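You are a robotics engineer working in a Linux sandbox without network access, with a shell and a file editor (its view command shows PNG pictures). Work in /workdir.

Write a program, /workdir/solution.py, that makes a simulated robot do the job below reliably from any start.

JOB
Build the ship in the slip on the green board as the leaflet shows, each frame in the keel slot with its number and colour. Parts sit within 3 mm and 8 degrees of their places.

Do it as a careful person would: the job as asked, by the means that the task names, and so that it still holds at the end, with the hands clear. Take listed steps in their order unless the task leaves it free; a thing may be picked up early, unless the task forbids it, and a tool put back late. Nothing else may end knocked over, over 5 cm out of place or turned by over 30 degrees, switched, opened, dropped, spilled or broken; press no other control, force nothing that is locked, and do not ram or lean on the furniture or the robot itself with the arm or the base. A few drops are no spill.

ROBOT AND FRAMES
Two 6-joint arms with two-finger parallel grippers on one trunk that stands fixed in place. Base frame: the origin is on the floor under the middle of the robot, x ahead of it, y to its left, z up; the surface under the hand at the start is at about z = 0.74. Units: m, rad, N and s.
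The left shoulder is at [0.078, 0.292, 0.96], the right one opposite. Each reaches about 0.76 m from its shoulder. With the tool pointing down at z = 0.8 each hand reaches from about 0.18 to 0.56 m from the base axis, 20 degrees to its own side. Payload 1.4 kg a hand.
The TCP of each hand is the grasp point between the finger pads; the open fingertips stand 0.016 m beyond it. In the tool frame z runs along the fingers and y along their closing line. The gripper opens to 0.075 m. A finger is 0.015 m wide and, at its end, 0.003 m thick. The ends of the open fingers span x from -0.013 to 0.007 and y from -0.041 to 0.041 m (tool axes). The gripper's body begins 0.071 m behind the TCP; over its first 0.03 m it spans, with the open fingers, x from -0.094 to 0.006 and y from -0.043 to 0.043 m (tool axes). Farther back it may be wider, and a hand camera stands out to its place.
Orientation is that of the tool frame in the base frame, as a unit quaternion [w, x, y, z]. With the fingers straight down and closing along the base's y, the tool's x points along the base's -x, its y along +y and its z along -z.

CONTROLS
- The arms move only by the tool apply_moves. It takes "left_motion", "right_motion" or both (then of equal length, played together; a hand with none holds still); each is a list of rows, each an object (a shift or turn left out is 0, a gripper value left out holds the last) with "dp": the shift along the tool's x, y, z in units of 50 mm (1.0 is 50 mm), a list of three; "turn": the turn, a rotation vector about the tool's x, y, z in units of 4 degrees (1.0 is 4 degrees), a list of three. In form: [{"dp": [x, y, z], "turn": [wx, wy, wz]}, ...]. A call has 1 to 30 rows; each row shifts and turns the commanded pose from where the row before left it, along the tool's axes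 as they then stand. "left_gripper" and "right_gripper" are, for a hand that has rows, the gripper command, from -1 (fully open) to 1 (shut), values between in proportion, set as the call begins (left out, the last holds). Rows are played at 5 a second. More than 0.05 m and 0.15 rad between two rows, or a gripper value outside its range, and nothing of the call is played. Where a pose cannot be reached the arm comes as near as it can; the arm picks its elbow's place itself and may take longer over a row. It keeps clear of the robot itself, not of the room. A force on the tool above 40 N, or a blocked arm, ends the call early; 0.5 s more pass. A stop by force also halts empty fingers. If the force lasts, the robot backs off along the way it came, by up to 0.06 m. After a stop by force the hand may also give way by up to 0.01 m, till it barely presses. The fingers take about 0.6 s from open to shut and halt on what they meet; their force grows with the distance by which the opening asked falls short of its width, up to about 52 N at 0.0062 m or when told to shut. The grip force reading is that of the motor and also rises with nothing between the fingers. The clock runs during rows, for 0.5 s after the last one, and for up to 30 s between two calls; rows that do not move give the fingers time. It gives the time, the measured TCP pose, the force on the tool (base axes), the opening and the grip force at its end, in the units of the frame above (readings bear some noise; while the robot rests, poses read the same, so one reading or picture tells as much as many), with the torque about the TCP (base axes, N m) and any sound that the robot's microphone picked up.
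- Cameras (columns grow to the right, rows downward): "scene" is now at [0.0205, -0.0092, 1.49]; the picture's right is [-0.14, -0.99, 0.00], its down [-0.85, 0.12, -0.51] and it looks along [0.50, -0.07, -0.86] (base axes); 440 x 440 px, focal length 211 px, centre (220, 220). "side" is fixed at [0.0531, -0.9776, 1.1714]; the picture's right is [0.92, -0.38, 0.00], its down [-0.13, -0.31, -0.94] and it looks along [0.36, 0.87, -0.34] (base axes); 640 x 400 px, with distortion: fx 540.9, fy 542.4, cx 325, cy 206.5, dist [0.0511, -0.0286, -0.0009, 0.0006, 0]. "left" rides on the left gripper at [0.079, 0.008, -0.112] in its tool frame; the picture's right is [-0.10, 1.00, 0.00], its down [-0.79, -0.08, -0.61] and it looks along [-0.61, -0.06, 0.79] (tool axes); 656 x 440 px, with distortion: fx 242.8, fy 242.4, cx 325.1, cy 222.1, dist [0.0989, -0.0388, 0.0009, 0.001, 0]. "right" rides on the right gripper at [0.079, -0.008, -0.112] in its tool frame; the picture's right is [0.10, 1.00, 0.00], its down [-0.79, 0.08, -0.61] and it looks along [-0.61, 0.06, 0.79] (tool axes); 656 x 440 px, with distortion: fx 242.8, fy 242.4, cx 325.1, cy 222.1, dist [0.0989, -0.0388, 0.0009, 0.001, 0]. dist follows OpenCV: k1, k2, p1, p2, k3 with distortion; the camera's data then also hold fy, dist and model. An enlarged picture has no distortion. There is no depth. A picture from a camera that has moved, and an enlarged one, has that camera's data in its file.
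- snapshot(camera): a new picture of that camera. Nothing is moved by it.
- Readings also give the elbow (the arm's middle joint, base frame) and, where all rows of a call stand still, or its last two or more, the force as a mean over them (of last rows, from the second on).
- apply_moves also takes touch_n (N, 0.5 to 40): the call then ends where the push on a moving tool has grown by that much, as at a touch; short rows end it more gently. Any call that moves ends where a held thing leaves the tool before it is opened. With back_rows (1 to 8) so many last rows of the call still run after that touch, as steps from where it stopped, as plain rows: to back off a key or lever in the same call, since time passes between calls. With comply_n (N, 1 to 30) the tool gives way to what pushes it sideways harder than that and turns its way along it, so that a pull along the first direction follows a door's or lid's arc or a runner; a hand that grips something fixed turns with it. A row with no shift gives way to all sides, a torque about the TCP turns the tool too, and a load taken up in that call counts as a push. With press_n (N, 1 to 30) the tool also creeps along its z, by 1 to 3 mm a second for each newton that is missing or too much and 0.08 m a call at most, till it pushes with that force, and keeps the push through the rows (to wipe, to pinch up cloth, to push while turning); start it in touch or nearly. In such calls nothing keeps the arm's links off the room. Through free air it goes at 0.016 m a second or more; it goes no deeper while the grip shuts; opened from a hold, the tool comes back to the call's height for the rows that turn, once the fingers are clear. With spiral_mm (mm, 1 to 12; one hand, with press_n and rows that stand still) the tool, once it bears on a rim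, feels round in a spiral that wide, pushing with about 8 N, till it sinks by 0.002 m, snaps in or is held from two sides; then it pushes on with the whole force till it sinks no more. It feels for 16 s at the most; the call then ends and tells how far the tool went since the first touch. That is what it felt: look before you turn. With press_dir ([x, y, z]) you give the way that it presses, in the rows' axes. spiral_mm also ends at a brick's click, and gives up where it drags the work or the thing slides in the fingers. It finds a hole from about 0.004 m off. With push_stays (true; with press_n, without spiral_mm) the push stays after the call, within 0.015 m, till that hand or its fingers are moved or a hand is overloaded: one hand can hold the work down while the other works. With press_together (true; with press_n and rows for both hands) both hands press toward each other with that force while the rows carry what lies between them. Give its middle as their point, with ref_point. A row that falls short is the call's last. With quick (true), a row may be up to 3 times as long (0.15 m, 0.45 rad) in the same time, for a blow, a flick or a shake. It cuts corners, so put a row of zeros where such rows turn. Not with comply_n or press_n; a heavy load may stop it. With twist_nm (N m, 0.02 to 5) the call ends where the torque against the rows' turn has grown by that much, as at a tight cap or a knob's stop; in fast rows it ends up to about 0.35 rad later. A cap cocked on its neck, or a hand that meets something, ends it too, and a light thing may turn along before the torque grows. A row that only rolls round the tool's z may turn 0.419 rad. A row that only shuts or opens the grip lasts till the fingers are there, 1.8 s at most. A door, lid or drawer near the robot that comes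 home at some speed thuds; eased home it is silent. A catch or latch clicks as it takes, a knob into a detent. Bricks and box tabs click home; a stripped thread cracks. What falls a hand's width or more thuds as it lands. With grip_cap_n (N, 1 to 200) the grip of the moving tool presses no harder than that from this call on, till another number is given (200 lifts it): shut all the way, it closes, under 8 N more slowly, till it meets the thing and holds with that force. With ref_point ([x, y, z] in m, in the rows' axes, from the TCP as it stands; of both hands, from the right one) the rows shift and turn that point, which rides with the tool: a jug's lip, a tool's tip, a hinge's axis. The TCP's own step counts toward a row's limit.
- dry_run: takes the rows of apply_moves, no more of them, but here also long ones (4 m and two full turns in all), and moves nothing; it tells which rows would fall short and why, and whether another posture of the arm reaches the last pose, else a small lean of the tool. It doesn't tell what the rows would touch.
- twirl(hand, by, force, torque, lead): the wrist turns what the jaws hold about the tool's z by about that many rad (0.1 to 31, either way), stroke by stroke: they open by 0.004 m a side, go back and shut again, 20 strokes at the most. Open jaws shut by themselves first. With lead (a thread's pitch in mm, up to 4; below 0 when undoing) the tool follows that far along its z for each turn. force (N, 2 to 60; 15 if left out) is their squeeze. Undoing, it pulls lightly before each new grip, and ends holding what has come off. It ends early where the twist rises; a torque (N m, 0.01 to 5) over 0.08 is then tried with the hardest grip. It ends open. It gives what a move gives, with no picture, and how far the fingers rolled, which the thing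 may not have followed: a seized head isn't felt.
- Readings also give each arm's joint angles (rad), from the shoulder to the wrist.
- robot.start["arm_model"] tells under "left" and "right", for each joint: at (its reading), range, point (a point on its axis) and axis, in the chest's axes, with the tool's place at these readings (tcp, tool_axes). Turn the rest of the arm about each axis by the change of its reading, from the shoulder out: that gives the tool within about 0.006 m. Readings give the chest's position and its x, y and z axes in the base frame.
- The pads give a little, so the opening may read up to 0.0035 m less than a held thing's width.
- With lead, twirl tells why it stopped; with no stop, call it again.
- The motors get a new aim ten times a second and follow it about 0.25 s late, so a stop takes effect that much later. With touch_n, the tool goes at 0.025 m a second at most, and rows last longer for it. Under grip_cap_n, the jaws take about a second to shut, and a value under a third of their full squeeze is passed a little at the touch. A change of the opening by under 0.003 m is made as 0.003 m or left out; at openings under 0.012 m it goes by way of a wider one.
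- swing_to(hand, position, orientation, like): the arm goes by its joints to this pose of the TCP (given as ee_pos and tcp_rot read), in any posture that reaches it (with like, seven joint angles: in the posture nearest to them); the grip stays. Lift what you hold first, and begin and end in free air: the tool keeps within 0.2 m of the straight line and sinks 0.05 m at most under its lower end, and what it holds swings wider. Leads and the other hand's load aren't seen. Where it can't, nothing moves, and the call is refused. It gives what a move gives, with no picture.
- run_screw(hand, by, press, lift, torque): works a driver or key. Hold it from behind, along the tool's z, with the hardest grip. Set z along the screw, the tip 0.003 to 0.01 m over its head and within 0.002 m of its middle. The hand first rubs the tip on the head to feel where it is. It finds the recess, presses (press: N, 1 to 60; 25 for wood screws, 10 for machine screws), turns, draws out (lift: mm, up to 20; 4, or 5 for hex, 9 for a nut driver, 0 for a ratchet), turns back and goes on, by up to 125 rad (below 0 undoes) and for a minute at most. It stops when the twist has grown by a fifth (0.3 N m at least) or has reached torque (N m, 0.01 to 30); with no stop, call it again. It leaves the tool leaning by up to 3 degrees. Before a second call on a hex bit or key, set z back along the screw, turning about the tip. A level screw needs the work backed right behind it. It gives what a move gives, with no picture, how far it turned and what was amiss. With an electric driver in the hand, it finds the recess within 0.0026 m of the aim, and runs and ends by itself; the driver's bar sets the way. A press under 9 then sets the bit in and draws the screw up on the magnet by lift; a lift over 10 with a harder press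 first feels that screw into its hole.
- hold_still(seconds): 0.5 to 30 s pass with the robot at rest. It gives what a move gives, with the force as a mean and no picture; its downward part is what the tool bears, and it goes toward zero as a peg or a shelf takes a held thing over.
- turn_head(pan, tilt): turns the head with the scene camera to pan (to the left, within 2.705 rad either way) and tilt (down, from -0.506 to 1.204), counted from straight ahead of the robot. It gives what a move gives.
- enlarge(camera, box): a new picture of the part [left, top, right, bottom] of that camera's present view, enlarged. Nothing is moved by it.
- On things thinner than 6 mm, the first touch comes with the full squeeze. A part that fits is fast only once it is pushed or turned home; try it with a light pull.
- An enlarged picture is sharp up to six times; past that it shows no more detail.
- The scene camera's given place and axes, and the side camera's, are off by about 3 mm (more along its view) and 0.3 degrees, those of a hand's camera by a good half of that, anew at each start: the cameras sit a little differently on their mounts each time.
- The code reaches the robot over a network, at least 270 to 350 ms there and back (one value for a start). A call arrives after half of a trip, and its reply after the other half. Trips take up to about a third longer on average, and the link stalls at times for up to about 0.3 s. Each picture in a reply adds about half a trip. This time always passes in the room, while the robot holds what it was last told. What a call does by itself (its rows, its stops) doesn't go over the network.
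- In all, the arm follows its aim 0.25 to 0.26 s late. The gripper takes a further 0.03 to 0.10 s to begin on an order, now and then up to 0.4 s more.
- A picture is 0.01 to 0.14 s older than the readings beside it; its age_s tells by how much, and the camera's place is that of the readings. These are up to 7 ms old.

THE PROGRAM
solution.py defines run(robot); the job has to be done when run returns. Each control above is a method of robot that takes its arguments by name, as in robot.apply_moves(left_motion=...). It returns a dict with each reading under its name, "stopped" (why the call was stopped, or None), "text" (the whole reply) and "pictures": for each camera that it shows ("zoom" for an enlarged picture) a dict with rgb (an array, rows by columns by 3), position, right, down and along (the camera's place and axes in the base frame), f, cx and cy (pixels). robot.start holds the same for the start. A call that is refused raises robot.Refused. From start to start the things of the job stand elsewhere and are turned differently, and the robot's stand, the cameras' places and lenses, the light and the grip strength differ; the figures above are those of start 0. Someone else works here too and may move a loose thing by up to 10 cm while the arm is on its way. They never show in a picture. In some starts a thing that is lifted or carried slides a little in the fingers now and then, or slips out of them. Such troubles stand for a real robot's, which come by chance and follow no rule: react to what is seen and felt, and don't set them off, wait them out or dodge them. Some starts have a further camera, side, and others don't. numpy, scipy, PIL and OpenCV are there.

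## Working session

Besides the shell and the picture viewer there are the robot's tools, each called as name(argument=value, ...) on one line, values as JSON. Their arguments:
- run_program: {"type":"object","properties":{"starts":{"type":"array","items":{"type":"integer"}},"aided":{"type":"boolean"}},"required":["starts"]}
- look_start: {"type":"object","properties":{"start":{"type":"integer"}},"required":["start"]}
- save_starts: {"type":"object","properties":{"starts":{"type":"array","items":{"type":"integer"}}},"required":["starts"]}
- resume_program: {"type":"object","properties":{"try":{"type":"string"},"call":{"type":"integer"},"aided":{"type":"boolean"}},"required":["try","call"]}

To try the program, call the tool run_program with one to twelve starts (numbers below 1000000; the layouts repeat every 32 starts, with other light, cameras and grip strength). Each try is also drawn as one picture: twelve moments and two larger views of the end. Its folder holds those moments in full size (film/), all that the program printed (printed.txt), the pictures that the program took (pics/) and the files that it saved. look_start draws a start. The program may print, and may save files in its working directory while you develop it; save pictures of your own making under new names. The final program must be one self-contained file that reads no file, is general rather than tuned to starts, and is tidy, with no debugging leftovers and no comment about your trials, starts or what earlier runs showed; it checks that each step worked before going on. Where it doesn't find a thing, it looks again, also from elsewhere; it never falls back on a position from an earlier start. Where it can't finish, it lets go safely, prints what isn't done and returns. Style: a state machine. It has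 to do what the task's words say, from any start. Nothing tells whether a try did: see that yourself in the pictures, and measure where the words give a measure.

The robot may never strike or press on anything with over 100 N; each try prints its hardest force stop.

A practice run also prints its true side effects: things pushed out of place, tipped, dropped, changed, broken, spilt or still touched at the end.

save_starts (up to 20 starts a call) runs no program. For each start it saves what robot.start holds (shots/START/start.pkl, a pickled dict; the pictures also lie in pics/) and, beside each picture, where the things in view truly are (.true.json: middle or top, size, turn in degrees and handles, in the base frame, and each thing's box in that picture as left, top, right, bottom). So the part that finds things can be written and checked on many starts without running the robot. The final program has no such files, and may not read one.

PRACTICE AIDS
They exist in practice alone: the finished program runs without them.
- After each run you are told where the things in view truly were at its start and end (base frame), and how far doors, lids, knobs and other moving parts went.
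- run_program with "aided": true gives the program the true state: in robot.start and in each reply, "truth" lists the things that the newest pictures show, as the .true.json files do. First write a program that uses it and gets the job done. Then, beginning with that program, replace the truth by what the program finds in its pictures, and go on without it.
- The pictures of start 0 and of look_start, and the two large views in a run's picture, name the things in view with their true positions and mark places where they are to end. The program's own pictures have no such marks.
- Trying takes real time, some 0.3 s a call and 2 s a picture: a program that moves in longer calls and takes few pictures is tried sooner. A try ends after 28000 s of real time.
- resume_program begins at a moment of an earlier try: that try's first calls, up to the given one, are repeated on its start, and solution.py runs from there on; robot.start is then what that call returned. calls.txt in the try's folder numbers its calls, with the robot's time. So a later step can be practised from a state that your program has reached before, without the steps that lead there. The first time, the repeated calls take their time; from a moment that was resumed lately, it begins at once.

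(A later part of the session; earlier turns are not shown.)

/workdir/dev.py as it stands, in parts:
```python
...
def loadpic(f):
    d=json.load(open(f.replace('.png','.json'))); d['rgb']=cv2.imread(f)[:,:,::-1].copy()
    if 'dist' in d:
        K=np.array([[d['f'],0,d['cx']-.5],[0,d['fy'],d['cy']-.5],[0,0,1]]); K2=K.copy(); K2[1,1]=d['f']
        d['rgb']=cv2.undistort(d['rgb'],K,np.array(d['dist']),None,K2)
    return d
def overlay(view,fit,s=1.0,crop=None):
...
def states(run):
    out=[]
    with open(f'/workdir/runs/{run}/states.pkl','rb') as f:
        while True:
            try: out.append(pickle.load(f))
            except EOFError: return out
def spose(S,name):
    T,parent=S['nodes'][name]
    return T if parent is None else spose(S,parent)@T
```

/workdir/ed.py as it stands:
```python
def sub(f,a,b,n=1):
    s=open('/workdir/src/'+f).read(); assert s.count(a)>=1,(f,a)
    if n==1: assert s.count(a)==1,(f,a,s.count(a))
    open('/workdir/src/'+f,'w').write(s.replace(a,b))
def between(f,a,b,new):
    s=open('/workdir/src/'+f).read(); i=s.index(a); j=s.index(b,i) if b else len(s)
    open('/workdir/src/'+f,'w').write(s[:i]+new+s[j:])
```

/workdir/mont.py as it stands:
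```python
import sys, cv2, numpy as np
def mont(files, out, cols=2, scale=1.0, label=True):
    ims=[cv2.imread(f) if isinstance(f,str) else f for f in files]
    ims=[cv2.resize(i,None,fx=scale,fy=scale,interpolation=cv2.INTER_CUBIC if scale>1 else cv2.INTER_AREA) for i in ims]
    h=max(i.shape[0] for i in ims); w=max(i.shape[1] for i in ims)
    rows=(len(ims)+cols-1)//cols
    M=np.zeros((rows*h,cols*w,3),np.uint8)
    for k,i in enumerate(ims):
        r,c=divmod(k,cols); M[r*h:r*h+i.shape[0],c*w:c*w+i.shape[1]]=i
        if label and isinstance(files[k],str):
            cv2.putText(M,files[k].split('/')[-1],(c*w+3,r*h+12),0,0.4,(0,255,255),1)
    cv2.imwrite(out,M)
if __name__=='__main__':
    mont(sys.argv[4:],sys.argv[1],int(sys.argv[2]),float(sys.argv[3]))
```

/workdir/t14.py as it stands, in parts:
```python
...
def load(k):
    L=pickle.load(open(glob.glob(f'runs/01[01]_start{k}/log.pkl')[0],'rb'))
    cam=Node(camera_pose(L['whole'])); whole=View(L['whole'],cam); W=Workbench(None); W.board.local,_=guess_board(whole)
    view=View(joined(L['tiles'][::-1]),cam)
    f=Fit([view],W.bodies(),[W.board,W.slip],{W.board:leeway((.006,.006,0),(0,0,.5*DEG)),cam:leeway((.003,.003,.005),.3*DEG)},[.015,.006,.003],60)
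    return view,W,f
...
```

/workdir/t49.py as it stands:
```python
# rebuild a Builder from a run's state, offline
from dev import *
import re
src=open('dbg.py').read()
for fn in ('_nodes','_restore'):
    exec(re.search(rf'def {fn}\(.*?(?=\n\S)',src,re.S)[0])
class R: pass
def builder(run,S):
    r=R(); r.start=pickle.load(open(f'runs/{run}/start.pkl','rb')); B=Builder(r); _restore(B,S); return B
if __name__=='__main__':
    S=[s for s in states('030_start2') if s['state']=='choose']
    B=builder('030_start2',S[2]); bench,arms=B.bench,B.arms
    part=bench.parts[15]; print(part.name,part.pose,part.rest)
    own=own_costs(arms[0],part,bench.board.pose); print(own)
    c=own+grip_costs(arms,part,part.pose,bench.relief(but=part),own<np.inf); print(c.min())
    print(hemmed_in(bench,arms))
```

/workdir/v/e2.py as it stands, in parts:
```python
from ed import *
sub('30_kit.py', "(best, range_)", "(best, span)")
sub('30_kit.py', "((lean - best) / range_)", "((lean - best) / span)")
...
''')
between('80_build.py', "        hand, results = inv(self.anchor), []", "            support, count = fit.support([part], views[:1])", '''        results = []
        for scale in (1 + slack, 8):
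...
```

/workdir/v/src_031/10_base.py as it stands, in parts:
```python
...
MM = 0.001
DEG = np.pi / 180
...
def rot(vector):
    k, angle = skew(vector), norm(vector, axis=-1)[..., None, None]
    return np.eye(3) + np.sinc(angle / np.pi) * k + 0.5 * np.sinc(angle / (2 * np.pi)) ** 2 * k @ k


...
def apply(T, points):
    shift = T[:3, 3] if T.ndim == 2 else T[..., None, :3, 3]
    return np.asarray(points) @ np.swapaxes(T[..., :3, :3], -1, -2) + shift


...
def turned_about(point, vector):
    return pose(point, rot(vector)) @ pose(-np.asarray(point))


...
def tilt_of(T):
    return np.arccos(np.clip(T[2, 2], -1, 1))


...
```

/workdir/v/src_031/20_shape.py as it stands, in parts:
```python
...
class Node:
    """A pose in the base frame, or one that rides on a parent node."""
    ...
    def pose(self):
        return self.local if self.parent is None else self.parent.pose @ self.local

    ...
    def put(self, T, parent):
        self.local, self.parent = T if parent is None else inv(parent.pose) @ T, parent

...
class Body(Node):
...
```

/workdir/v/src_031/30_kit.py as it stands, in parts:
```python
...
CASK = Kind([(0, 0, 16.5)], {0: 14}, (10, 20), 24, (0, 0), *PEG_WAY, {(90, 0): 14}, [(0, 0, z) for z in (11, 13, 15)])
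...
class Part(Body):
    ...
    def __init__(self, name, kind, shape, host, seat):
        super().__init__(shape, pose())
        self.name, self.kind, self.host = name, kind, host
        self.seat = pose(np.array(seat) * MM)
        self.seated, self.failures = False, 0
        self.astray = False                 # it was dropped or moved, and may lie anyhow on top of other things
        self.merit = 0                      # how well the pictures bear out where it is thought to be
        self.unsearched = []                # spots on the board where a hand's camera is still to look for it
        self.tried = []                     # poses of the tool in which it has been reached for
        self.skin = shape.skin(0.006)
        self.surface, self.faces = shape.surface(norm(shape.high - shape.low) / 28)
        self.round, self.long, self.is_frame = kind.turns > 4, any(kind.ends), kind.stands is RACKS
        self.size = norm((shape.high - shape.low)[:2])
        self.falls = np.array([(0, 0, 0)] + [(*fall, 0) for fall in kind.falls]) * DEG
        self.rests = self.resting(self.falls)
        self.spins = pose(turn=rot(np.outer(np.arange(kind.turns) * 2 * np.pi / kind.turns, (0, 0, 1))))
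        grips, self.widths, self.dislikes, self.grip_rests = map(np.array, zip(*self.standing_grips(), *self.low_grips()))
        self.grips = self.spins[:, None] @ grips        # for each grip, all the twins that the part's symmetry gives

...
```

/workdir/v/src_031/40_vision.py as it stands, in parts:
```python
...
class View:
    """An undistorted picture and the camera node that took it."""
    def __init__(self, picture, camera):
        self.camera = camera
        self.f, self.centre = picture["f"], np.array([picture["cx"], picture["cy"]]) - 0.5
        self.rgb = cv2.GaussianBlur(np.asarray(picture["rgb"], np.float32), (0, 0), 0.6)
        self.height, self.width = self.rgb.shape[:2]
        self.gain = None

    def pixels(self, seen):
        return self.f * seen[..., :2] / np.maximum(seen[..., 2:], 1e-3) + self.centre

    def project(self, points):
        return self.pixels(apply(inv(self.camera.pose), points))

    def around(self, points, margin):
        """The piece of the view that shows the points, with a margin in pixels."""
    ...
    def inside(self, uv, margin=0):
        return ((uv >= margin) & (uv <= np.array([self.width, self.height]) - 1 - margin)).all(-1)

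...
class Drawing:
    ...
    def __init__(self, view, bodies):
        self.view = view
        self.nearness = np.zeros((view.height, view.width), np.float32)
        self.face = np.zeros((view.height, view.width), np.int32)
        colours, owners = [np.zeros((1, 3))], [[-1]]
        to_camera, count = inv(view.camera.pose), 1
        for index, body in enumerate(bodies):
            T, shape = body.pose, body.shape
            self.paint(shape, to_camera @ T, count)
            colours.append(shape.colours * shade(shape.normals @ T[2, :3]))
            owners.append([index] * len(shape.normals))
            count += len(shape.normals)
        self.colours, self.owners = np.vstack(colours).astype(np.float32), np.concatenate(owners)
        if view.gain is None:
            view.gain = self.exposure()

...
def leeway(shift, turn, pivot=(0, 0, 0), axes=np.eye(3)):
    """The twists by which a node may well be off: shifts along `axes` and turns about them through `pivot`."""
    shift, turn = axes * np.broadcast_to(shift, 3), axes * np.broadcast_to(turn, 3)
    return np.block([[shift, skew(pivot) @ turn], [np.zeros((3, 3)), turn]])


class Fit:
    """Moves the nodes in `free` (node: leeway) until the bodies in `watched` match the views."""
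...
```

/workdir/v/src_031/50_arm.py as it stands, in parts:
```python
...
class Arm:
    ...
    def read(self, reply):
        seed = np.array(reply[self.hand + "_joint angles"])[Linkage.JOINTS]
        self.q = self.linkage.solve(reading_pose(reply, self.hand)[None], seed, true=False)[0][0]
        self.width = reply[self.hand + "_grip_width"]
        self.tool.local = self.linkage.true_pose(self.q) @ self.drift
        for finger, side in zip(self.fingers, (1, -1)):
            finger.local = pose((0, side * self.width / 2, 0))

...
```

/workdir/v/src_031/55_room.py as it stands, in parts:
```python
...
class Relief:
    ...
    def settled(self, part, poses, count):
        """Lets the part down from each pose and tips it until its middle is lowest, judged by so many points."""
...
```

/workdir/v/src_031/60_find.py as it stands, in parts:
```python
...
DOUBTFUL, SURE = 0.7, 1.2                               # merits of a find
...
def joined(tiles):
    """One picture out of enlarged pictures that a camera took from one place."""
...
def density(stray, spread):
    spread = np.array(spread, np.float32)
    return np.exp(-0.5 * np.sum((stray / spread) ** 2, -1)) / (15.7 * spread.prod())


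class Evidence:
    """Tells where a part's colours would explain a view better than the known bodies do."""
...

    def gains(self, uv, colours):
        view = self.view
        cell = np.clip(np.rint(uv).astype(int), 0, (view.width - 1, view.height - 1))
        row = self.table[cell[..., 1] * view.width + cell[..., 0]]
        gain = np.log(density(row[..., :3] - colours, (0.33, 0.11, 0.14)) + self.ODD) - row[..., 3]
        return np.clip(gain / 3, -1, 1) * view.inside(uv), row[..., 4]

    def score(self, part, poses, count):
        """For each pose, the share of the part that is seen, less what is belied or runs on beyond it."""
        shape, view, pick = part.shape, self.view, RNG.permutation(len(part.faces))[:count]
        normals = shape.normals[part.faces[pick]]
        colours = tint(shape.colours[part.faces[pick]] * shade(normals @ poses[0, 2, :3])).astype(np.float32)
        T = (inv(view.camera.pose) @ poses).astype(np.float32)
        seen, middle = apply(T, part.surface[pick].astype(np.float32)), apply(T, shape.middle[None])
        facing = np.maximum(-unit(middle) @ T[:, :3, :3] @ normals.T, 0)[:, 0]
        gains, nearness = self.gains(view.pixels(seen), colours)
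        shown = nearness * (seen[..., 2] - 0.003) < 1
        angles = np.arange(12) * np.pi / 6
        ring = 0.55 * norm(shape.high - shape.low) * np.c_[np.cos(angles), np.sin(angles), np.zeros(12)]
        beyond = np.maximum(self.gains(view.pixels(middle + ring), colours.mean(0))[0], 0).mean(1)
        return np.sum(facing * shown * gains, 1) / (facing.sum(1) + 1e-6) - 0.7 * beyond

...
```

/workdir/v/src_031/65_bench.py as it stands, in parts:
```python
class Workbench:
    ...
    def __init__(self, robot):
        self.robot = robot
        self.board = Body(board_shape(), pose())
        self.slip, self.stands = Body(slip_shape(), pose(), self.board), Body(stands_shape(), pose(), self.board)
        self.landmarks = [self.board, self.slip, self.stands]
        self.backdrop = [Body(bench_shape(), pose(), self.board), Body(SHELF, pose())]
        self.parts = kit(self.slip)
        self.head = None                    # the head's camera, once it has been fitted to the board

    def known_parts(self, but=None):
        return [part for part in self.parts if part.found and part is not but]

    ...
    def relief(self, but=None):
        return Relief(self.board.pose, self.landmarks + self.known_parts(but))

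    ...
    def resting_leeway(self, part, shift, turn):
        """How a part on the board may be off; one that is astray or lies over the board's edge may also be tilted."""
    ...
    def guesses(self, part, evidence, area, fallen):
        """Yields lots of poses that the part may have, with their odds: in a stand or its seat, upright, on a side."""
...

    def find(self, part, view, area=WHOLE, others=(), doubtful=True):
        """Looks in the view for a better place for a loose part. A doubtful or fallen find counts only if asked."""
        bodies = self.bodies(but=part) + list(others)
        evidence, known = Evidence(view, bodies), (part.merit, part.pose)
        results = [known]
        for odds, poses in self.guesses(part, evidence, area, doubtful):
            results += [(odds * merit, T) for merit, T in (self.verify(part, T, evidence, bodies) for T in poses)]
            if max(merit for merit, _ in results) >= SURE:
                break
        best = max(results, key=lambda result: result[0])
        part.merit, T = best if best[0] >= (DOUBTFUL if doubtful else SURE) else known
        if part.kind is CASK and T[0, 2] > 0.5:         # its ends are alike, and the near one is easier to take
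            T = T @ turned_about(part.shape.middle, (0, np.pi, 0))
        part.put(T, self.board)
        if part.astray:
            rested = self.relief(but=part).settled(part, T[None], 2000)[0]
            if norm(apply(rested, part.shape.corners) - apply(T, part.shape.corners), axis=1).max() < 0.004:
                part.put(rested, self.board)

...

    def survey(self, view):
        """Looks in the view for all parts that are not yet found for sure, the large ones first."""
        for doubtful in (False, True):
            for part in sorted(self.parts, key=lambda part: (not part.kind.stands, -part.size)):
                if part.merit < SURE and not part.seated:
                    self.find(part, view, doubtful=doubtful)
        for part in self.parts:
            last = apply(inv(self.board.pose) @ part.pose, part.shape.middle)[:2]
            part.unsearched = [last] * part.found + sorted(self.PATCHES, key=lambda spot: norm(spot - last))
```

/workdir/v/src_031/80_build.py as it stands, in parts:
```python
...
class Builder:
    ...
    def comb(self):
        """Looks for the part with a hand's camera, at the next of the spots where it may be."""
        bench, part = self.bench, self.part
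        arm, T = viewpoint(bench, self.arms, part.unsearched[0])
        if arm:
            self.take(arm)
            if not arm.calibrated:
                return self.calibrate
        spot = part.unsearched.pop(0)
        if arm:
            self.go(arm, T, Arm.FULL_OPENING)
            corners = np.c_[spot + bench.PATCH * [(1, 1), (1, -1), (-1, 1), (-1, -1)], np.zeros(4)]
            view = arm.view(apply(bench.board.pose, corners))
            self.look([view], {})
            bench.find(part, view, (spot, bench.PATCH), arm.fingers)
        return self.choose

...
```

```bash
cd /workdir && ./lg 031_start24 | grep -v '^ f0\|^ f1\|^ f2\|^ f3\|gate\|choose' | sed -n '38,400p' | cut -c1-150 | awk '{printf "%s ; ", $0} /merit|plan|EXC|missing/{print ""}' | sed 's/ real=[0-9]* cpu=[0-9]*//g' | cut -c1-260 | grep -i 'cask' | head -90; ls runs/031_start24/pics | wc -l
```

```text
[72 t=154] comb near cask ;  merit 0.93 [529.1 19.4 755.] tilt 0 ; 
[75 t=160] comb near cask ;  merit 0.93 [529.1 19.4 755.] tilt 0 ; 
[78 t=165] comb near cask ;  merit 0.93 [529.1 19.4 755.] tilt 0 ; 
[81 t=170] comb near cask ;  merit 0.93 [529.1 19.4 755.] tilt 0 ; 
[84 t=177] comb near cask ;  merit 0.93 [529.1 19.4 755.] tilt 0 ; 
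[88 t=188] comb near cask ;  merit 0.93 [529.1 19.4 755.] tilt 0 ; 
[91 t=192] comb near cask ;  merit 0.93 [529.1 19.4 755.] tilt 0 ; 
[94 t=201] comb near cask ;  merit 0.93 [529.1 19.4 755.] tilt 0 ; 
[496 t=1067] approach grating ; [499 t=1072] grasp grating ; [504 t=1084] carry grating ; [507 t=1091] line_up grating ; [509 t=1099] work_in grating ; [513 t=1106] release grating ; [516 t=1113] check grating ;  plan far cask left cost 6.0 spot [0. 0. 16.5] l
[518 t=1120] approach far cask ; [521 t=1126] grasp far cask ; [527 t=1142] carry far cask ; [530 t=1147] line_up far cask ; [532 t=1155] work_in far cask ; [536 t=1161] release far cask ; [539 t=1168] check far cask ;  plan near cask left cost 5.3 spot [0. 0.
[540 t=1168] approach near cask ; [543 t=1172] seek near cask ; [543 t=1172] survey near cask ;  missing ['near cask 0.79'] ; 
[553 t=1180] comb near cask ;  merit 0.79 [562.8 115.8 746.9] tilt 90 ; 
[556 t=1200] comb near cask ;  merit 0.95 [559.7 115. 750.1] tilt 1 ; 
[559 t=1207] comb near cask ;  merit 0.95 [559.7 115. 750.1] tilt 2 ; 
[564 t=1224] comb near cask ;  merit 0.95 [559.7 115. 750.2] tilt 2 ; 
[569 t=1240] comb near cask ;  merit 0.95 [559.7 115. 750.2] tilt 2 ; 
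[572 t=1247] comb near cask ;  merit 0.95 [559.7 115. 750.2] tilt 3 ; 
[575 t=1253] comb near cask ;  merit 0.95 [559.7 115. 750.3] tilt 3 ; 
[578 t=1260] comb near cask ;  merit 0.95 [559.7 115. 750.3] tilt 3 ; 
[582 t=1272] comb near cask ;  merit 0.95 [559.7 115. 750.3] tilt 3 ; 
[585 t=1279] comb near cask ;  merit 0.95 [559.7 115. 750.3] tilt 4 ; 
[588 t=1288] comb near cask ;  merit 0.95 [559.7 115. 750.4] tilt 4 ; 
 plan near cask left cost 7.4 spot [0. 0. 16.5] lean -0 to aft deck [-25. -53. 4.] ; 
[592 t=1304] approach near cask ; [596 t=1312] seek near cask ; [596 t=1312] survey near cask ;  missing ['near cask 0.87'] ; 
[607 t=1323] comb near cask ;  merit 0.87 [558.2 115.2 750.6] tilt 7 ; 
[610 t=1343] comb near cask ;  merit 0.97 [558.9 114.8 750.7] tilt 9 ; 
[613 t=1350] comb near cask ;  merit 0.97 [558.8 114.8 750.7] tilt 10 ; 
[618 t=1367] comb near cask ;  merit 0.97 [558.8 114.8 750.8] tilt 10 ; 
[623 t=1383] comb near cask ;  merit 0.97 [558.8 114.8 750.8] tilt 11 ; 
[626 t=1389] comb near cask ;  merit 0.97 [558.8 114.8 750.9] tilt 12 ; 
[629 t=1396] comb near cask ;  merit 0.97 [558.8 114.8 751.] tilt 13 ; 
[632 t=1404] comb near cask ;  merit 0.97 [558.8 114.8 751.] tilt 15 ; 
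[636 t=1416] comb near cask ;  merit 0.97 [558.8 114.8 751.1] tilt 16 ; 
[639 t=1422] comb near cask ;  merit 0.97 [558.8 114.8 751.2] tilt 18 ; 
[642 t=1432] comb near cask ;  merit 0.97 [558.8 114.8 751.3] tilt 21 ; 
 plan near cask left cost 10.8 spot [-0. 0. 16.5] lean 49 to aft deck [-25. -53. 4.] ; 
[646 t=1447] approach near cask ; [649 t=1453] seek near cask ; [649 t=1453] survey near cask ;  missing ['near cask 0.84'] ; 
[659 t=1460] comb near cask ;  merit 0.84 [554.1 114.1 753.3] tilt 32 ; 
[662 t=1481] comb near cask ;  merit 0.89 [559.7 114.6 750.4] tilt 5 ; 
[665 t=1488] comb near cask ;  merit 0.89 [559.7 114.6 750.4] tilt 5 ; 
[670 t=1504] comb near cask ;  merit 0.89 [559.7 114.6 750.4] tilt 4 ; 
[675 t=1521] comb near cask ;  merit 0.89 [559.7 114.6 750.4] tilt 4 ; 
[678 t=1527] comb near cask ;  merit 0.89 [559.7 114.6 750.4] tilt 4 ; 
[681 t=1533] comb near cask ;  merit 0.89 [559.7 114.6 750.4] tilt 4 ; 
[684 t=1541] comb near cask ;  merit 0.89 [559.7 114.6 750.4] tilt 4 ; 
[688 t=1553] comb near cask ;  merit 0.89 [559.7 114.6 750.4] tilt 4 ; 
[691 t=1560] comb near cask ;  merit 0.89 [559.7 114.6 750.4] tilt 4 ; 
[694 t=1569] comb near cask ;  merit 0.89 [559.7 114.6 750.4] tilt 4 ; 
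 plan near cask left cost 8.5 spot [0. 0. 16.5] lean 21 to aft deck [-25. -53. 4.] ; 
[698 t=1585] approach near cask ; [701 t=1591] seek near cask ; [701 t=1591] survey near cask ;  missing ['near cask 0.84'] ; 
[711 t=1599] comb near cask ;  merit 0.84 [557.1 114.4 750.8] tilt 11 ; 
[714 t=1619] comb near cask ;  merit 0.97 [559.7 114.9 750.3] tilt 4 ; 
[717 t=1626] comb near cask ;  merit 0.97 [559.7 114.9 750.4] tilt 4 ; 
[722 t=1643] comb near cask ;  merit 0.97 [559.7 114.9 750.4] tilt 4 ; 
[727 t=1659] comb near cask ;  merit 0.97 [559.7 114.9 750.4] tilt 4 ; 
[730 t=1665] comb near cask ;  merit 0.97 [559.7 114.9 750.4] tilt 4 ; 
[733 t=1671] comb near cask ;  merit 0.97 [559.7 114.9 750.4] tilt 5 ; 
[736 t=1678] comb near cask ;  merit 0.97 [559.7 114.9 750.4] tilt 5 ; 
[740 t=1690] comb near cask ;  merit 0.97 [559.7 114.9 750.5] tilt 5 ; 
[743 t=1697] comb near cask ;  merit 0.97 [559.7 114.9 750.5] tilt 6 ; 
[746 t=1707] comb near cask ;  merit 0.97 [559.7 114.9 750.6] tilt 6 ; 
 plan near cask left cost 10.9 spot [0. 0. 16.5] lean -21 to aft deck [-25. -53. 4.] ; 
[750 t=1723] approach near cask ; [753 t=1728] seek near cask ; [753 t=1728] survey near cask ;  missing ['near cask 0.85'] ; 
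[763 t=1735] comb near cask ;  merit 0.86 [554.8 115.8 750.2] tilt 2 ; 
[766 t=1755] comb near cask ;  merit 1.01 [559.6 114.8 750.4] tilt 5 ; 
[769 t=1762] comb near cask ;  merit 1.01 [559.6 114.8 750.4] tilt 4 ; 
[774 t=1778] comb near cask ;  merit 1.01 [559.6 114.8 750.3] tilt 4 ; 
[779 t=1795] comb near cask ;  merit 1.01 [559.6 114.8 750.3] tilt 4 ; 
[782 t=1801] comb near cask ;  merit 1.01 [559.6 114.8 750.3] tilt 4 ; 
[785 t=1807] comb near cask ;  merit 1.01 [559.6 114.8 750.3] tilt 3 ; 
[788 t=1815] comb near cask ;  merit 1.01 [559.6 114.8 750.3] tilt 3 ; 
[792 t=1827] comb near cask ;  merit 1.01 [559.6 114.8 750.3] tilt 3 ; 
[795 t=1834] comb near cask ;  merit 1.01 [559.6 114.8 750.3] tilt 3 ; 
[798 t=1843] comb near cask ;  merit 1.01 [559.6 114.8 750.3] tilt 3 ; 
 plan near cask left cost 11.0 spot [0. 0. 16.5] lean 21 to aft deck [-25. -53. 4.] ; 
[802 t=1859] approach near cask ; [805 t=1864] seek near cask ; [805 t=1864] survey near cask ;  missing ['near cask 0.77'] ; 
[815 t=1872] comb near cask ;  merit 0.77 [562.8 116. 747.] tilt 90 ; 
[818 t=1892] comb near cask ;  merit 0.97 [558.8 114.8 750.5] tilt 6 ; 
[821 t=1900] comb near cask ;  merit 0.97 [558.8 114.8 750.5] tilt 6 ; 
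[826 t=1916] comb near cask ;  merit 0.97 [558.8 114.8 750.5] tilt 6 ; 
[831 t=1933] comb near cask ;  merit 0.97 [558.8 114.8 750.6] tilt 7 ; 
[834 t=1939] comb near cask ;  merit 0.97 [558.8 114.8 750.6] tilt 7 ; 
[837 t=1946] comb near cask ;  merit 0.97 [558.8 114.8 750.6] tilt 7 ; 
[840 t=1953] comb near cask ;  merit 0.97 [558.8 114.8 750.6] tilt 7 ; 
[844 t=1965] comb near cask ;  merit 0.97 [558.8 114.8 750.6] tilt 7 ; 
[847 t=1972] comb near cask ;  merit 0.97 [558.8 114.8 750.7] tilt 8 ; 
[850 t=1982] comb near cask ;  merit 0.97 [558.8 114.8 750.7] tilt 8 ; 
 plan near cask left cost 10.7 spot [0. 0. 16.5] lean 28 to aft deck [-25. -53. 4.] ; 
[854 t=1999] approach near cask ; [857 t=2004] seek near cask ; [857 t=2004] survey near cask ;  missing ['near cask 0.79'] ; 
[867 t=2011] finish near cask ; 
994
```

```bash
cd /workdir && ls runs/031_start24/pics | grep png | sed -n '1,40p' | tr '\n' ' '; cat > t52.py <<'EOF'
# offline test of the finder on the hand views of comb states
from t49 import *
def comb_views(run,name):
    SS=states(run)
    for a,b in zip(SS,SS[1:]):
        if a['state']=='comb' and a['part']==name and b['state']=='choose' and b['calls']>a['calls']+1:
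            B=builder(run,b); arm=B.arm
            fs=[f for n in range(a['calls']+1,b['calls']+1) for f in glob.glob(f'runs/{run}/pics/{n:03d}_zoom.png')]
            if fs: yield B,View(loadpic(fs[0]),arm.camera),a['parts'][name]['unsearched'][0],fs[0]
if __name__=='__main__':
    ims=[]
    for B,view,spot,f in comb_views('031_start24','near cask'):
        uv=view.project(np.array([[.56,.119,.747]]))[0]
        if view.inside(uv,20):
            print(f,uv,view.f,view.rgb.shape,spot)
            x,y=uv.astype(int); c=np.zeros((100,100,3),np.uint8); p=view.rgb[max(y-50,0):y+50,max(x-50,0):x+50][:,:,::-1]; c[:p.shape[0],:p.shape[1]]=np.clip(p,0,255)
            ims.append(cv2.resize(c,None,fx=2,fy=2,interpolation=cv2.INTER_CUBIC))
    ims=ims[:12]; ims+=[ims[0]*0]*(12-len(ims))
    cv2.imwrite('v/o.png',np.vstack([np.hstack(ims[:6]),np.hstack(ims[6:])]))
EOF
python3 t52.py
```

```text
000_left.png 000_right.png 000_scene.png 000_side.png 007_zoom.png 010_zoom.png 011_zoom.png 012_zoom.png 013_zoom.png 014_zoom.png 015_zoom.png 016_zoom.png 017_zoom.png 019_zoom.png 022_zoom.png 024_zoom.png 027_zoom.png 030_zoom.png 031_zoom.png 034_zoom.png 035_zoom.png 039_zoom.png 040_zoom.png 043_zoom.png 044_zoom.png 046_zoom.png 047_zoom.png 050_zoom.png 051_zoom.png 054_zoom.png 055_zoom.png 058_zoom.png 059_zoom.png 062_zoom.png 063_zoom.png 067_zoom.png 070_zoom.png 072_zoom.png 075_zoom.png 076_zoom.png runs/031_start24/pics/067_zoom.png [264.5  180.55] 232.3 (444, 656, 3) [0.07 0.18]
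runs/031_start24/pics/075_zoom.png [ 44.93 382.73] 434.7 (444, 656, 3) [0.07 0.38]
runs/031_start24/pics/076_zoom.png [324.58 311.81] 232.3 (444, 656, 3) [-0.14  0.18]
runs/031_start24/pics/079_zoom.png [437.98 303.27] 232.3 (444, 656, 3) [-0.14 -0.02]
runs/031_start24/pics/556_zoom.png [325.81  85.21] 823.5 (444, 656, 3) [0.14 0.15]
runs/031_start24/pics/558_zoom.png [115.05 196.05] 821.4 (444, 656, 3) [0.07 0.18]
runs/031_start24/pics/573_zoom.png [441.1  306.05] 232.3 (444, 656, 3) [-0.14 -0.02]
runs/031_start24/pics/583_zoom.png [386.42 351.79] 232.3 (444, 656, 3) [-0.14 -0.22]
runs/031_start24/pics/609_zoom.png [344.98 243.99] 404.4 (444, 656, 3) [0.14 0.15]
runs/031_start24/pics/612_zoom.png [245.03 273.74] 404.2 (444, 656, 3) [0.07 0.18]
runs/031_start24/pics/617_zoom.png [100.72 377.78] 403.1 (444, 656, 3) [ 0.07 -0.02]
runs/031_start24/pics/622_zoom.png [ 30.68 370.79] 434.5 (444, 656, 3) [0.07 0.38]
runs/031_start24/pics/637_zoom.png [387.38 354.31] 232.3 (444, 656, 3) [-0.14 -0.22]
runs/031_start24/pics/643_zoom.png [600.46 324.65] 232.3 (444, 656, 3) [-0.14 -0.42]
runs/031_start24/pics/665_zoom.png [244.29 275.16] 405.9 (444, 656, 3) [0.07 0.18]
runs/031_start24/pics/666_zoom.png [202.61 241.89] 232.3 (444, 656, 3) [ 0.07 -0.02]
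runs/031_start24/pics/673_zoom.png [ 33.5  336.97] 400.0 (444, 656, 3) [0.07 0.38]
runs/031_start24/pics/679_zoom.png [440.95 304.71] 232.3 (444, 656, 3) [-0.14 -0.02]
runs/031_start24/pics/685_zoom.png [372.04 334.86] 232.3 (444, 656, 3) [ 0.07 -0.22]
runs/031_start24/pics/718_zoom.png [127.14 376.48] 405.9 (444, 656, 3) [ 0.07 -0.02]
runs/031_start24/pics/727_zoom.png [ 28.03 342.32] 401.6 (444, 656, 3) [0.07 0.38]
runs/031_start24/pics/728_zoom.png [325.35 314.02] 232.3 (444, 656, 3) [-0.14  0.18]
runs/031_start24/pics/775_zoom.png [ 52.69 349.36] 404.3 (444, 656, 3) [0.07 0.38]
runs/031_start24/pics/793_zoom.png [386.69 351.91] 232.3 (444, 656, 3) [-0.14 -0.22]
runs/031_start24/pics/827_zoom.png [158.83 222.81] 232.3 (444, 656, 3) [0.07 0.38]
runs/031_start24/pics/835_zoom.png [441.19 305.23] 232.3 (444, 656, 3) [-0.14 -0.02]
```

```bash
cd /workdir && cat >> t49.py <<'EOF'
import functools
@functools.lru_cache(None)
def picmap(run):
    moves=set()
    with open(f'runs/{run}/moves.pkl','rb') as f:
        while True:
            try: moves.add(pickle.load(f)[0])
            except EOFError: break
    fs=sorted(glob.glob(f'runs/{run}/pics/*_zoom.png'),key=lambda f:int(os.path.basename(f).split('_')[0]))
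    calls=[n for n in range(1,max(moves)+200) if n not in moves]
    return dict(zip(calls,fs))
EOF
python3 - <<'EOF'
s=open('/workdir/t52.py').read()
s=s.replace("fs=[f for n in range(a['calls']+1,b['calls']+1) for f in glob.glob(f'runs/{run}/pics/{n:03d}_zoom.png')]","fs=[picmap(run)[n] for n in range(a['calls']+1,b['calls']+1) if n in picmap(run)]")
open('/workdir/t52.py','w').write(s)
EOF
python3 t52.py
```

```text
runs/031_start24/pics/082_zoom.png [341.47 234.21] 407.3 (444, 656, 3) [0.14 0.15]
runs/031_start24/pics/085_zoom.png [240.   270.72] 404.4 (444, 656, 3) [0.07 0.18]
runs/031_start24/pics/092_zoom.png [ 38.07 377.2 ] 429.4 (444, 656, 3) [0.07 0.38]
runs/031_start24/pics/609_zoom.png [345.32 236.06] 404.4 (444, 656, 3) [0.14 0.15]
runs/031_start24/pics/612_zoom.png [242.44 272.56] 404.2 (444, 656, 3) [0.07 0.18]
runs/031_start24/pics/617_zoom.png [102.99 373.29] 403.1 (444, 656, 3) [ 0.07 -0.02]
runs/031_start24/pics/622_zoom.png [ 29.67 372.53] 434.5 (444, 656, 3) [0.07 0.38]
runs/031_start24/pics/665_zoom.png [346.58 244.89] 405.9 (444, 656, 3) [0.14 0.15]
runs/031_start24/pics/668_zoom.png [242.01 273.72] 404.3 (444, 656, 3) [0.07 0.18]
runs/031_start24/pics/673_zoom.png [104.07 374.77] 400.0 (444, 656, 3) [ 0.07 -0.02]
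runs/031_start24/pics/678_zoom.png [ 30.7  372.07] 435.6 (444, 656, 3) [0.07 0.38]
runs/031_start24/pics/718_zoom.png [348.07 246.68] 405.9 (444, 656, 3) [0.13 0.15]
runs/031_start24/pics/721_zoom.png [240.46 273.06] 402.8 (444, 656, 3) [0.07 0.18]
runs/031_start24/pics/727_zoom.png [106.02 374.72] 401.6 (444, 656, 3) [ 0.07 -0.02]
runs/031_start24/pics/732_zoom.png [ 25.95 372.05] 440.1 (444, 656, 3) [0.07 0.38]
runs/031_start24/pics/772_zoom.png [345.93 241.13] 405.9 (444, 656, 3) [0.13 0.15]
runs/031_start24/pics/775_zoom.png [239.81 272.74] 404.3 (444, 656, 3) [0.07 0.18]
runs/031_start24/pics/780_zoom.png [103.81 373.82] 403.1 (444, 656, 3) [ 0.07 -0.02]
runs/031_start24/pics/785_zoom.png [ 33.06 371.92] 434.7 (444, 656, 3) [0.07 0.38]
runs/031_start24/pics/826_zoom.png [346.06 241.84] 405.9 (444, 656, 3) [0.13 0.15]
runs/031_start24/pics/829_zoom.png [240.78 272.65] 402.8 (444, 656, 3) [0.07 0.18]
runs/031_start24/pics/834_zoom.png [104.29 374.55] 401.6 (444, 656, 3) [ 0.07 -0.02]
runs/031_start24/pics/839_zoom.png [ 34.23 375.07] 432.5 (444, 656, 3) [0.07 0.38]
runs/031_start24/pics/879_zoom.png [344.34 235.33] 402.8 (444, 656, 3) [0.14 0.15]
runs/031_start24/pics/882_zoom.png [241.04 271.11] 404.4 (444, 656, 3) [0.07 0.18]
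runs/031_start24/pics/887_zoom.png [102.03 372.13] 403.1 (444, 656, 3) [ 0.07 -0.02]
runs/031_start24/pics/892_zoom.png [ 32.5 372.1] 434.5 (444, 656, 3) [0.07 0.38]
```

View /workdir/v/o.png

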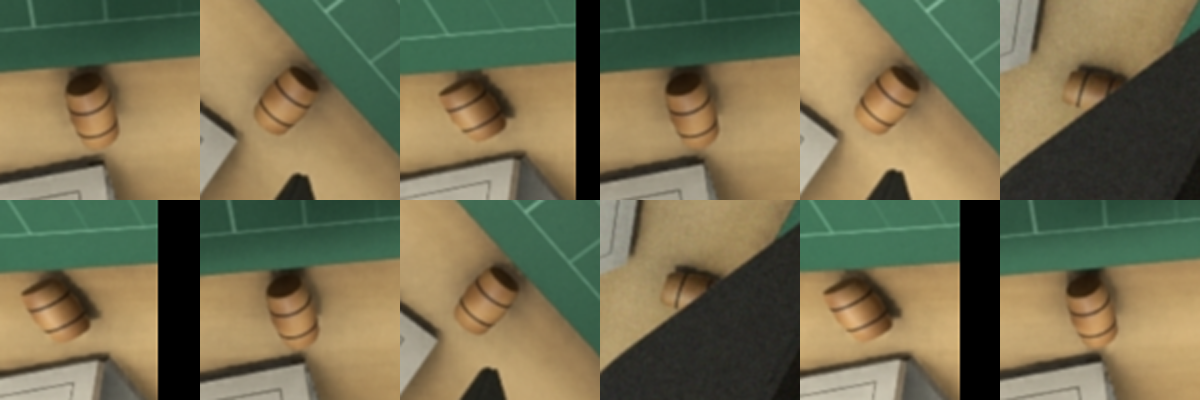

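```bash
cd /workdir && cp -r src v/src_031b && cat > v/e40.py <<'EOF'
from ed import *
sub('40_vision.py','''        self.gain = None

    def pixels''','''        self.gain = None
        self.extras = []                    # bodies that only this view shows

    def keep(self, extras):
        """Makes the view hold good after its camera and these bodies have moved on."""
        self.camera, self.extras = Node(self.camera.pose), [Body(body.shape, body.pose) for body in extras]
        return self

    def pixels''')
sub('40_vision.py','''        for index, body in enumerate(bodies):
            T, shape = body.pose, body.shape
            self.paint''','''        for index, body in enumerate(bodies + view.extras):
            T, shape = body.pose, body.shape
            self.paint''')
between('60_find.py','    def gains(self','    def score(self','''    def look_up(self, uv):
        view = self.view
        cell = np.clip(np.rint(uv).astype(int), 0, (view.width - 1, view.height - 1))
        return self.table[cell[..., 1] * view.width + cell[..., 0]]

    def gains(self, uv, colours):
        row = self.look_up(uv)
        gain = np.log(density(row[..., :3] - colours, (0.33, 0.11, 0.14)) + self.ODD) - row[..., 3]
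        return np.clip(gain / 3, -1, 1) * self.view.inside(uv)

    def unhidden(self, seen):
        """Which of some points in the camera's axes lie in the view with no known body before them."""
        uv = self.view.pixels(seen)
        return self.view.inside(uv) & (self.look_up(uv)[..., 4] * (seen[..., 2] - 0.003) < 1)

    def shows(self, part):
        return self.unhidden(apply(inv(self.view.camera.pose) @ part.pose, part.surface)).mean() > 0.25

''')
sub('60_find.py','''        gains, nearness = self.gains(view.pixels(seen), colours)
        shown = nearness * (seen[..., 2] - 0.003) < 1
''','''        gains = self.gains(view.pixels(seen), colours) * self.unhidden(seen)
''')
sub('60_find.py','''colours.mean(0))[0], 0).mean(1)
        return np.sum(facing * shown * gains, 1)''','''colours.mean(0)), 0).mean(1)
        return np.sum(facing * gains, 1)''')
sub('65_bench.py','''once it has been fitted to the board
''','''once it has been fitted to the board
        self.views = []                     # the last overview, and the hands' views of the search that followed it
''')
between('65_bench.py','    def find(self','    def survey(self','''    def find(self, part, area=WHOLE, doubtful=True):
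        """Looks in the newest view for a better place for a loose part. A doubtful or fallen find counts only if asked."""
        bodies, known = self.bodies(but=part), (part.merit, part.pose)
        evidences = [Evidence(view, bodies) for view in self.views]
        if part.found and evidences[-1].shows(part):
            known = self.verify(part, part.pose, evidences, bodies)
        results = [known]
        for odds, poses in self.guesses(part, evidences[-1], area, doubtful):
            if max(merit for merit, _ in results) < SURE:
                results += [(odds * merit, T) for merit, T in (self.verify(part, T, evidences, bodies) for T in poses)]
        best = max(results, key=lambda result: result[0])
        part.merit, T = best if best[0] >= (DOUBTFUL if doubtful else SURE) else known
        if part.kind is CASK and T[0, 2] > 0.5:         # its ends are alike, and the near one is easier to take
            T = T @ turned_about(part.shape.middle, (0, np.pi, 0))
        part.put(T, self.board)
        if part.astray:
            rested = self.relief(but=part).settled(part, T[None], 2000)[0]
            if norm(apply(rested, part.shape.corners) - apply(T, part.shape.corners), axis=1).max() < 0.004:
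                part.put(rested, self.board)

    def verify(self, part, T, evidences, bodies):
        """Fits the part's edges, from a guessed pose, to all views that show it; gives the fit's merit and the pose."""
        part.put(T, self.board)
        evidences = [evidence for evidence in evidences if evidence.shows(part)][-4:]
        pieces = [evidence.view.around(apply(T, part.shape.corners), 40).keep(evidence.view.extras) for evidence in evidences]
        shift = np.clip(part.size / 25, 0.002, 0.006)
        free = {piece.camera: leeway(0.0006, 0) for piece in pieces[:-1]}
        free[part] = self.resting_leeway(part, shift, np.clip(0.004 / part.size, 3 * DEG, 10 * DEG))
        fit = Fit(pieces, bodies + [part], [part], free, [3 * shift, 0.003, 0.002], 30)
        support, score = fit.support()[0], max([0.1] + [e.score(part, part.pose[None], 2000)[0] for e in evidences])
        witnesses = sum(fit.support(views=[piece])[0] > 0.55 for piece in pieces)
        credible = support > (0.42 if score > 0.1 or witnesses > 1 else 0.75)
        return credible * (support + score + 0.2 * max(witnesses - 1, 0)), part.pose

''')
sub('65_bench.py','''the large ones first."""
''','''the large ones first."""
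        self.views = [view]
''')
sub('65_bench.py','self.find(part, view, doubtful=doubtful)','self.find(part, doubtful=doubtful)')
sub('80_build.py','''            bench.find(part, view, (spot, bench.PATCH), arm.fingers)''','''            bench.views.append(view.keep(arm.fingers))
            bench.find(part, (spot, bench.PATCH))''')
EOF
python3 v/e40.py; cat ed.py; sed -n 1,60p src/20_shape.py | grep -n "class \|def " ; grep -n "class Node" -A45 src/20_shape.py
```

```text
def sub(f,a,b,n=1):
    s=open('/workdir/src/'+f).read(); assert s.count(a)>=1,(f,a)
    if n==1: assert s.count(a)==1,(f,a,s.count(a))
    open('/workdir/src/'+f,'w').write(s.replace(a,b))
def between(f,a,b,new):
    s=open('/workdir/src/'+f).read(); i=s.index(a); j=s.index(b,i) if b else len(s)
    open('/workdir/src/'+f,'w').write(s[:i]+new+s[j:])
4:class Shape:
7:    def __init__(self):
12:    def face(self, loops, normal, colour):
17:    def edge(self, a, b, normal_a, normal_b, painted=False):
22:    def prism(self, outline, axis, low, high, colour, holes=()):
48:    def box(self, xs, ys, zs, colour):
51:    def loft(self, rings, colour):
124:class Node:
125-    """A pose in the base frame, or one that rides on a parent node."""
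126-
127-    def __init__(self, local, parent=None):
128-        self.local, self.parent = local, parent
129-
130-    @property
131-    def pose(self):
132-        return self.local if self.parent is None else self.parent.pose @ self.local
133-
134-    def hang_on(self, parent):
135-        self.put(self.pose, parent)
136-
137-    def put(self, T, parent):
138-        self.local, self.parent = T if parent is None else inv(parent.pose) @ T, parent
139-
140-    def rides_on(self, node):
141-        return self is node or (self.parent is not None and self.parent.rides_on(node))
142-
143-
144-class Body(Node):
145-    def __init__(self, shape, local, parent=None):
146-        super().__init__(local, parent)
147-        self.shape = shape
148-
```

```bash
cd /workdir && cat > v/e41.py <<'EOF'
from ed import *
sub('65_bench.py','''        results = [known]
        for odds, poses in self.guesses(part, evidences[-1], area, doubtful):
            if max(merit for merit, _ in results) < SURE:
                results += [(odds * merit, T) for merit, T in (self.verify(part, T, evidences, bodies) for T in poses)]
''','''        results = [known]
        for odds, poses in self.guesses(part, evidences[-1], area, doubtful):
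            results += [(odds * merit, T) for merit, T in (self.verify(part, T, evidences, bodies) for T in poses)]
            if max(merit for merit, _ in results) >= SURE:
                break
''')
EOF
python3 v/e41.py; cat > t53.py <<'EOF'
# replay survey + comb sequences offline: t53.py RUN PART [which survey]
from t49 import *
run,name=sys.argv[1:3]; SS=states(run); pm=picmap(run)
surveys=[i for i,s in enumerate(SS) if s['state']=='survey']
for k in map(int,sys.argv[3:]):
    i=surveys[k]; a,b=SS[i],SS[i+1]; B=builder(run,b); W=B.bench; part=next(p for p in W.parts if p.name==name)
    fs=[pm[n] for n in range(a['calls']+1,b['calls']+1) if n in pm]; pics=[loadpic(f) for f in fs]
    tiles=[p for p in pics if p['f']>800]
    W.views=[View(joined(tiles),W.head)]; part.merit=0; t0=time.time()
    def show(tag): print(k,tag,f'{part.merit:.2f}',apply(part.pose,part.shape.middle)/MM,'tilt %.0f'%(tilt_of(part.pose)/DEG),'%.1fs'%(time.time()-t0),flush=True)
    W.find(part); show('head')
    for a,b in zip(SS[i+1:],SS[i+2:]):
        if a['state'] in('approach',) or part.merit>=SURE: break
        if a['state']=='comb' and a['part']==name and b['state']=='choose':
            fs=[pm[n] for n in range(a['calls']+1,b['calls']+1) if n in pm]
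            if not fs: continue
            C=builder(run,b); spot=a['parts'][name]['unsearched'][0]; t0=time.time()
            W.views.append(View(loadpic(fs[0]),C.arm.camera).keep(C.arm.fingers)); W.find(part,(spot,W.PATCH)); show(spot)
EOF
python3 t53.py 031_start24 'near cask' 0 1 2 3 & python3 t53.py 031_start24 'aft deck' 0 > v/a.txt; wait; cat v/a.txt
```

```text
0 head 0.82 [559.17 114.9  750.02] tilt 6 5.5s
0 [0.14 0.15] 1.12 [528.98  19.39 755.01] tilt 0 2.0s
0 [0.07 0.18] 1.38 [529.    19.37 755.01] tilt 0 1.1s
1 head 0.82 [557.33 114.99 750.74] tilt 9 10.1s
1 [0.14 0.15] 1.12 [558.01 115.57 750.75] tilt 9 2.6s
1 [0.07 0.18] 1.19 [563.14 115.74 746.98] tilt 93 3.1s
1 [ 0.07 -0.02] 1.35 [563.44 115.85 746.94] tilt 93 0.7s
2 head 0.81 [556.86 114.74 750.77] tilt 9 11.5s
2 [0.14 0.15] 1.09 [557.59 115.38 750.75] tilt 9 2.9s
2 [0.07 0.18] 1.37 [559.36 115.24 750.63] tilt 8 0.6s
3 head 0.86 [558.   114.98 750.72] tilt 8 11.2s
3 [0.13 0.15] 0.94 [562.64 115.86 746.9 ] tilt 92 2.8s
3 [0.07 0.18] 1.43 [563.3  115.83 746.85] tilt 93 0.5s
0 head 1.07 [ 556.14 -419.54  751.6 ] tilt 0 1.6s
0 [ 0.13 -0.38] 1.41 [ 553.56 -417.45  755.19] tilt 0 1.4s
```

```bash
cd /workdir && python3 - <<'EOF'
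from t49 import *
SS=states('031_start24'); S=SS[2]
for n in ('far cask','near cask','capstan'): print(n,spose(S,n)[:3,3]/MM,S['parts'][n]['merit'])
EOF
cat > t54.py <<'EOF'
from t49 import *
run,name='031_start24','near cask'; SS=states(run); pm=picmap(run)
surveys=[i for i,s in enumerate(SS) if s['state']=='survey']
i=surveys[2]; a,b=SS[i],SS[i+1]; B=builder(run,b); W=B.bench; part=next(p for p in W.parts if p.name==name)
pics=[loadpic(pm[n]) for n in range(a['calls']+1,b['calls']+1) if n in pm]
W.views=[View(joined([p for p in pics if p['f']>800]),W.head)]
for a,b in list(zip(SS[i+1:],SS[i+2:]))[:9]:
    if a['state']=='comb':
        fs=[pm[n] for n in range(a['calls']+1,b['calls']+1) if n in pm]; C=builder(run,b)
        W.views.append(View(loadpic(fs[0]),C.arm.camera).keep(C.arm.fingers))
bodies=W.bodies(but=part); ev=[Evidence(v,bodies) for v in W.views[:3]]
F0=Fit; last=[]
class Fit(F0):
    def __init__(s,*a): super().__init__(*a); last[:]=[s,a[0]]
import dev; dev.Fit=Fit
rows=[]
for T in (pose((.5594,.1152,.7405)),pose((.5634,.1158,.747),rot((0,-np.pi/2,0)))@pose((0,0,-.01))):
    m,T2=W.verify(part,T,ev,bodies); fit,pieces=last
    print(m,[fit.support(views=[p]) for p in pieces],[e.score(part,T2[None],2000) for e in ev])
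    rows.append(np.hstack([cv2.resize(overlay(p,fit,4)[100:-100,100:-100],(330,330)) for p in pieces]))
cv2.imwrite('v/o.png',np.vstack(rows))
EOF
python3 t54.py
```

```text
far cask [528.83  19.48 744.99] 1.5518348313324215
near cask [572.5  117.61 748.48] 0.7494626970067183
capstan [ 492.34 -196.49  745.  ] 1.1906493965482587
1.1667738481118446 [(np.float64(0.6541810136967663), 33), (np.float64(0.537196948937284), 51), (np.float64(0.6004742965776303), 47)] [array([0.15]), array([0.23]), array([0.35])]
1.3694475426399042 [(np.float64(0.7797858257636626), 43), (np.float64(0.596890001614032), 57), (np.float64(0.7417344034677753), 54)] [array([0.07]), array([0.18]), array([0.24])]
```

View /workdir/v/o.png

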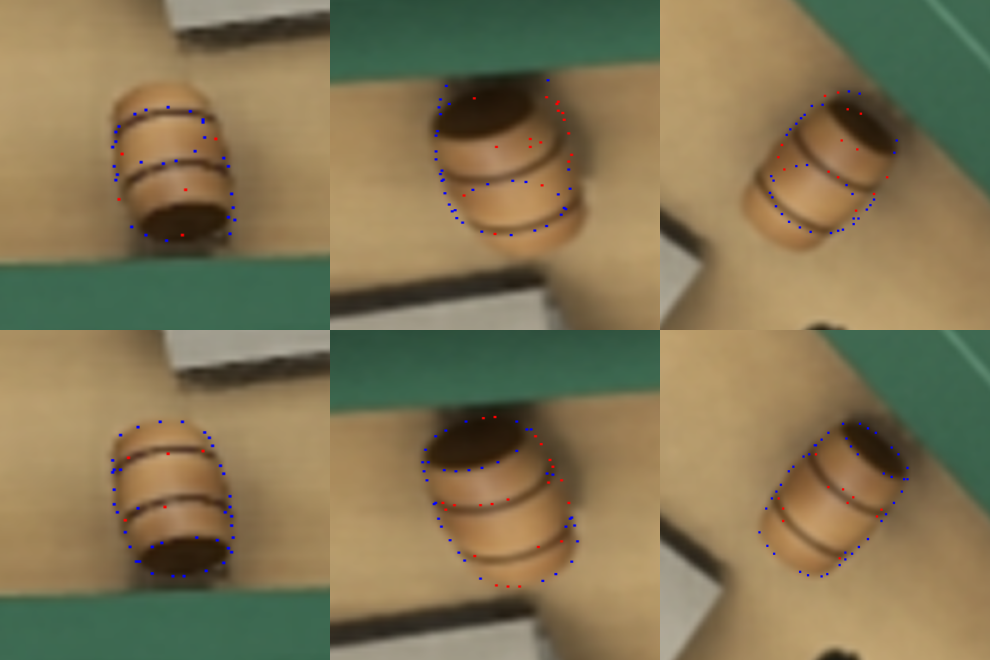

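```bash
cd /workdir && cat > v/e42.py <<'EOF'
from ed import *
sub('65_bench.py','''        witnesses = sum(fit.support(views=[piece])[0] > 0.55 for piece in pieces)
        credible = support > (0.42 if score > 0.1 or witnesses > 1 else 0.75)
''','''        witnesses = sum(fit.support(views=[piece])[0] > 0.66 for piece in pieces)
        twins = [other for other in self.known_parts(but=part) if other.kind is part.kind]
        credible = support > (0.42 if score > 0.1 else 0.7) and all(norm(part.middle - twin.middle) > 0.008 for twin in twins)
''')
sub('30_kit.py','''    @property
    def rest(self):''','''    @property
    def middle(self):
        return apply(self.pose, self.shape.middle)

    @property
    def rest(self):''')
between('65_bench.py','            last = apply(inv(self.board.pose)',None,'''            last = apply(inv(self.board.pose), part.middle)[:2]
            patches = [(spot, self.PATCH) for spot in sorted(self.PATCHES, key=lambda spot: norm(spot - last))]
            part.unsearched = [(last, np.full(2, 0.5 * part.size + 0.02))] * (part.found or part.astray) + patches
''')
sub('30_kit.py','# spots on the board where a hand','# areas of the board where a hand')
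sub('80_build.py','part.unsearched[0])','part.unsearched[0][0])')
sub('80_build.py','spot = part.unsearched.pop(0)','spot, half = part.unsearched.pop(0)')
sub('80_build.py','spot + bench.PATCH * [','spot + half * [')
sub('80_build.py','(spot, bench.PATCH))','(spot, half))')
sub('80_build.py','at the next of the spots where','in the next of the areas where')
EOF
python3 v/e42.py; cat > t55.py <<'EOF'
# head view + the failed approach view as a stand-in for a close-up
from t49 import *
run,name='031_start24','near cask'; SS=states(run); pm=picmap(run)
surveys=[i for i,s in enumerate(SS) if s['state']=='survey']
for i in surveys[1:6]:
    a,b=SS[i],SS[i+1]; B=builder(run,b); W=B.bench; part=next(p for p in W.parts if p.name==name)
    pics=[loadpic(pm[n]) for n in range(a['calls']+1,b['calls']+1) if n in pm]
    W.views=[View(joined([p for p in pics if p['f']>800]),W.head)]
    j=next(j for j in range(i,len(SS)) if SS[j]['state']=='approach'); a,b=SS[j],SS[j+1]
    fs=[pm[n] for n in range(a['calls']+1,b['calls']+1) if n in pm]; C=builder(run,b); pic=loadpic(fs[0])
    d=norm(C.arm.camera.pose[:3,3]-part.middle); s=3300/(pic['f']/d)
    pic=dict(pic,rgb=cv2.resize(pic['rgb'],None,fx=s,fy=s,interpolation=cv2.INTER_AREA),f=pic['f']*s,cx=pic['cx']*s,cy=pic['cy']*s)
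    W.views.append(View(pic,C.arm.camera).keep(C.arm.fingers)); m0=part.merit
    W.find(part,(apply(inv(W.board.pose),part.middle)[:2],np.full(2,.03)))
    print(f'{m0:.2f} -> {part.merit:.2f}',part.middle/MM,'tilt %.0f'%(tilt_of(part.pose)/DEG),s)
EOF
python3 t55.py
```

```text
0.79 -> 1.06 [563.56 115.91 746.92] tilt 93 0.6820039887721712
0.87 -> 1.25 [563.16 115.91 746.98] tilt 92 0.6427429990781297
0.84 -> 1.01 [563.39 115.78 746.98] tilt 93 0.6667862104762546
0.84 -> 1.23 [563.41 115.75 747.  ] tilt 92 0.7108886649391546
0.85 -> 0.71 [553.79 108.05 752.28] tilt 88 0.6101884156950648
```

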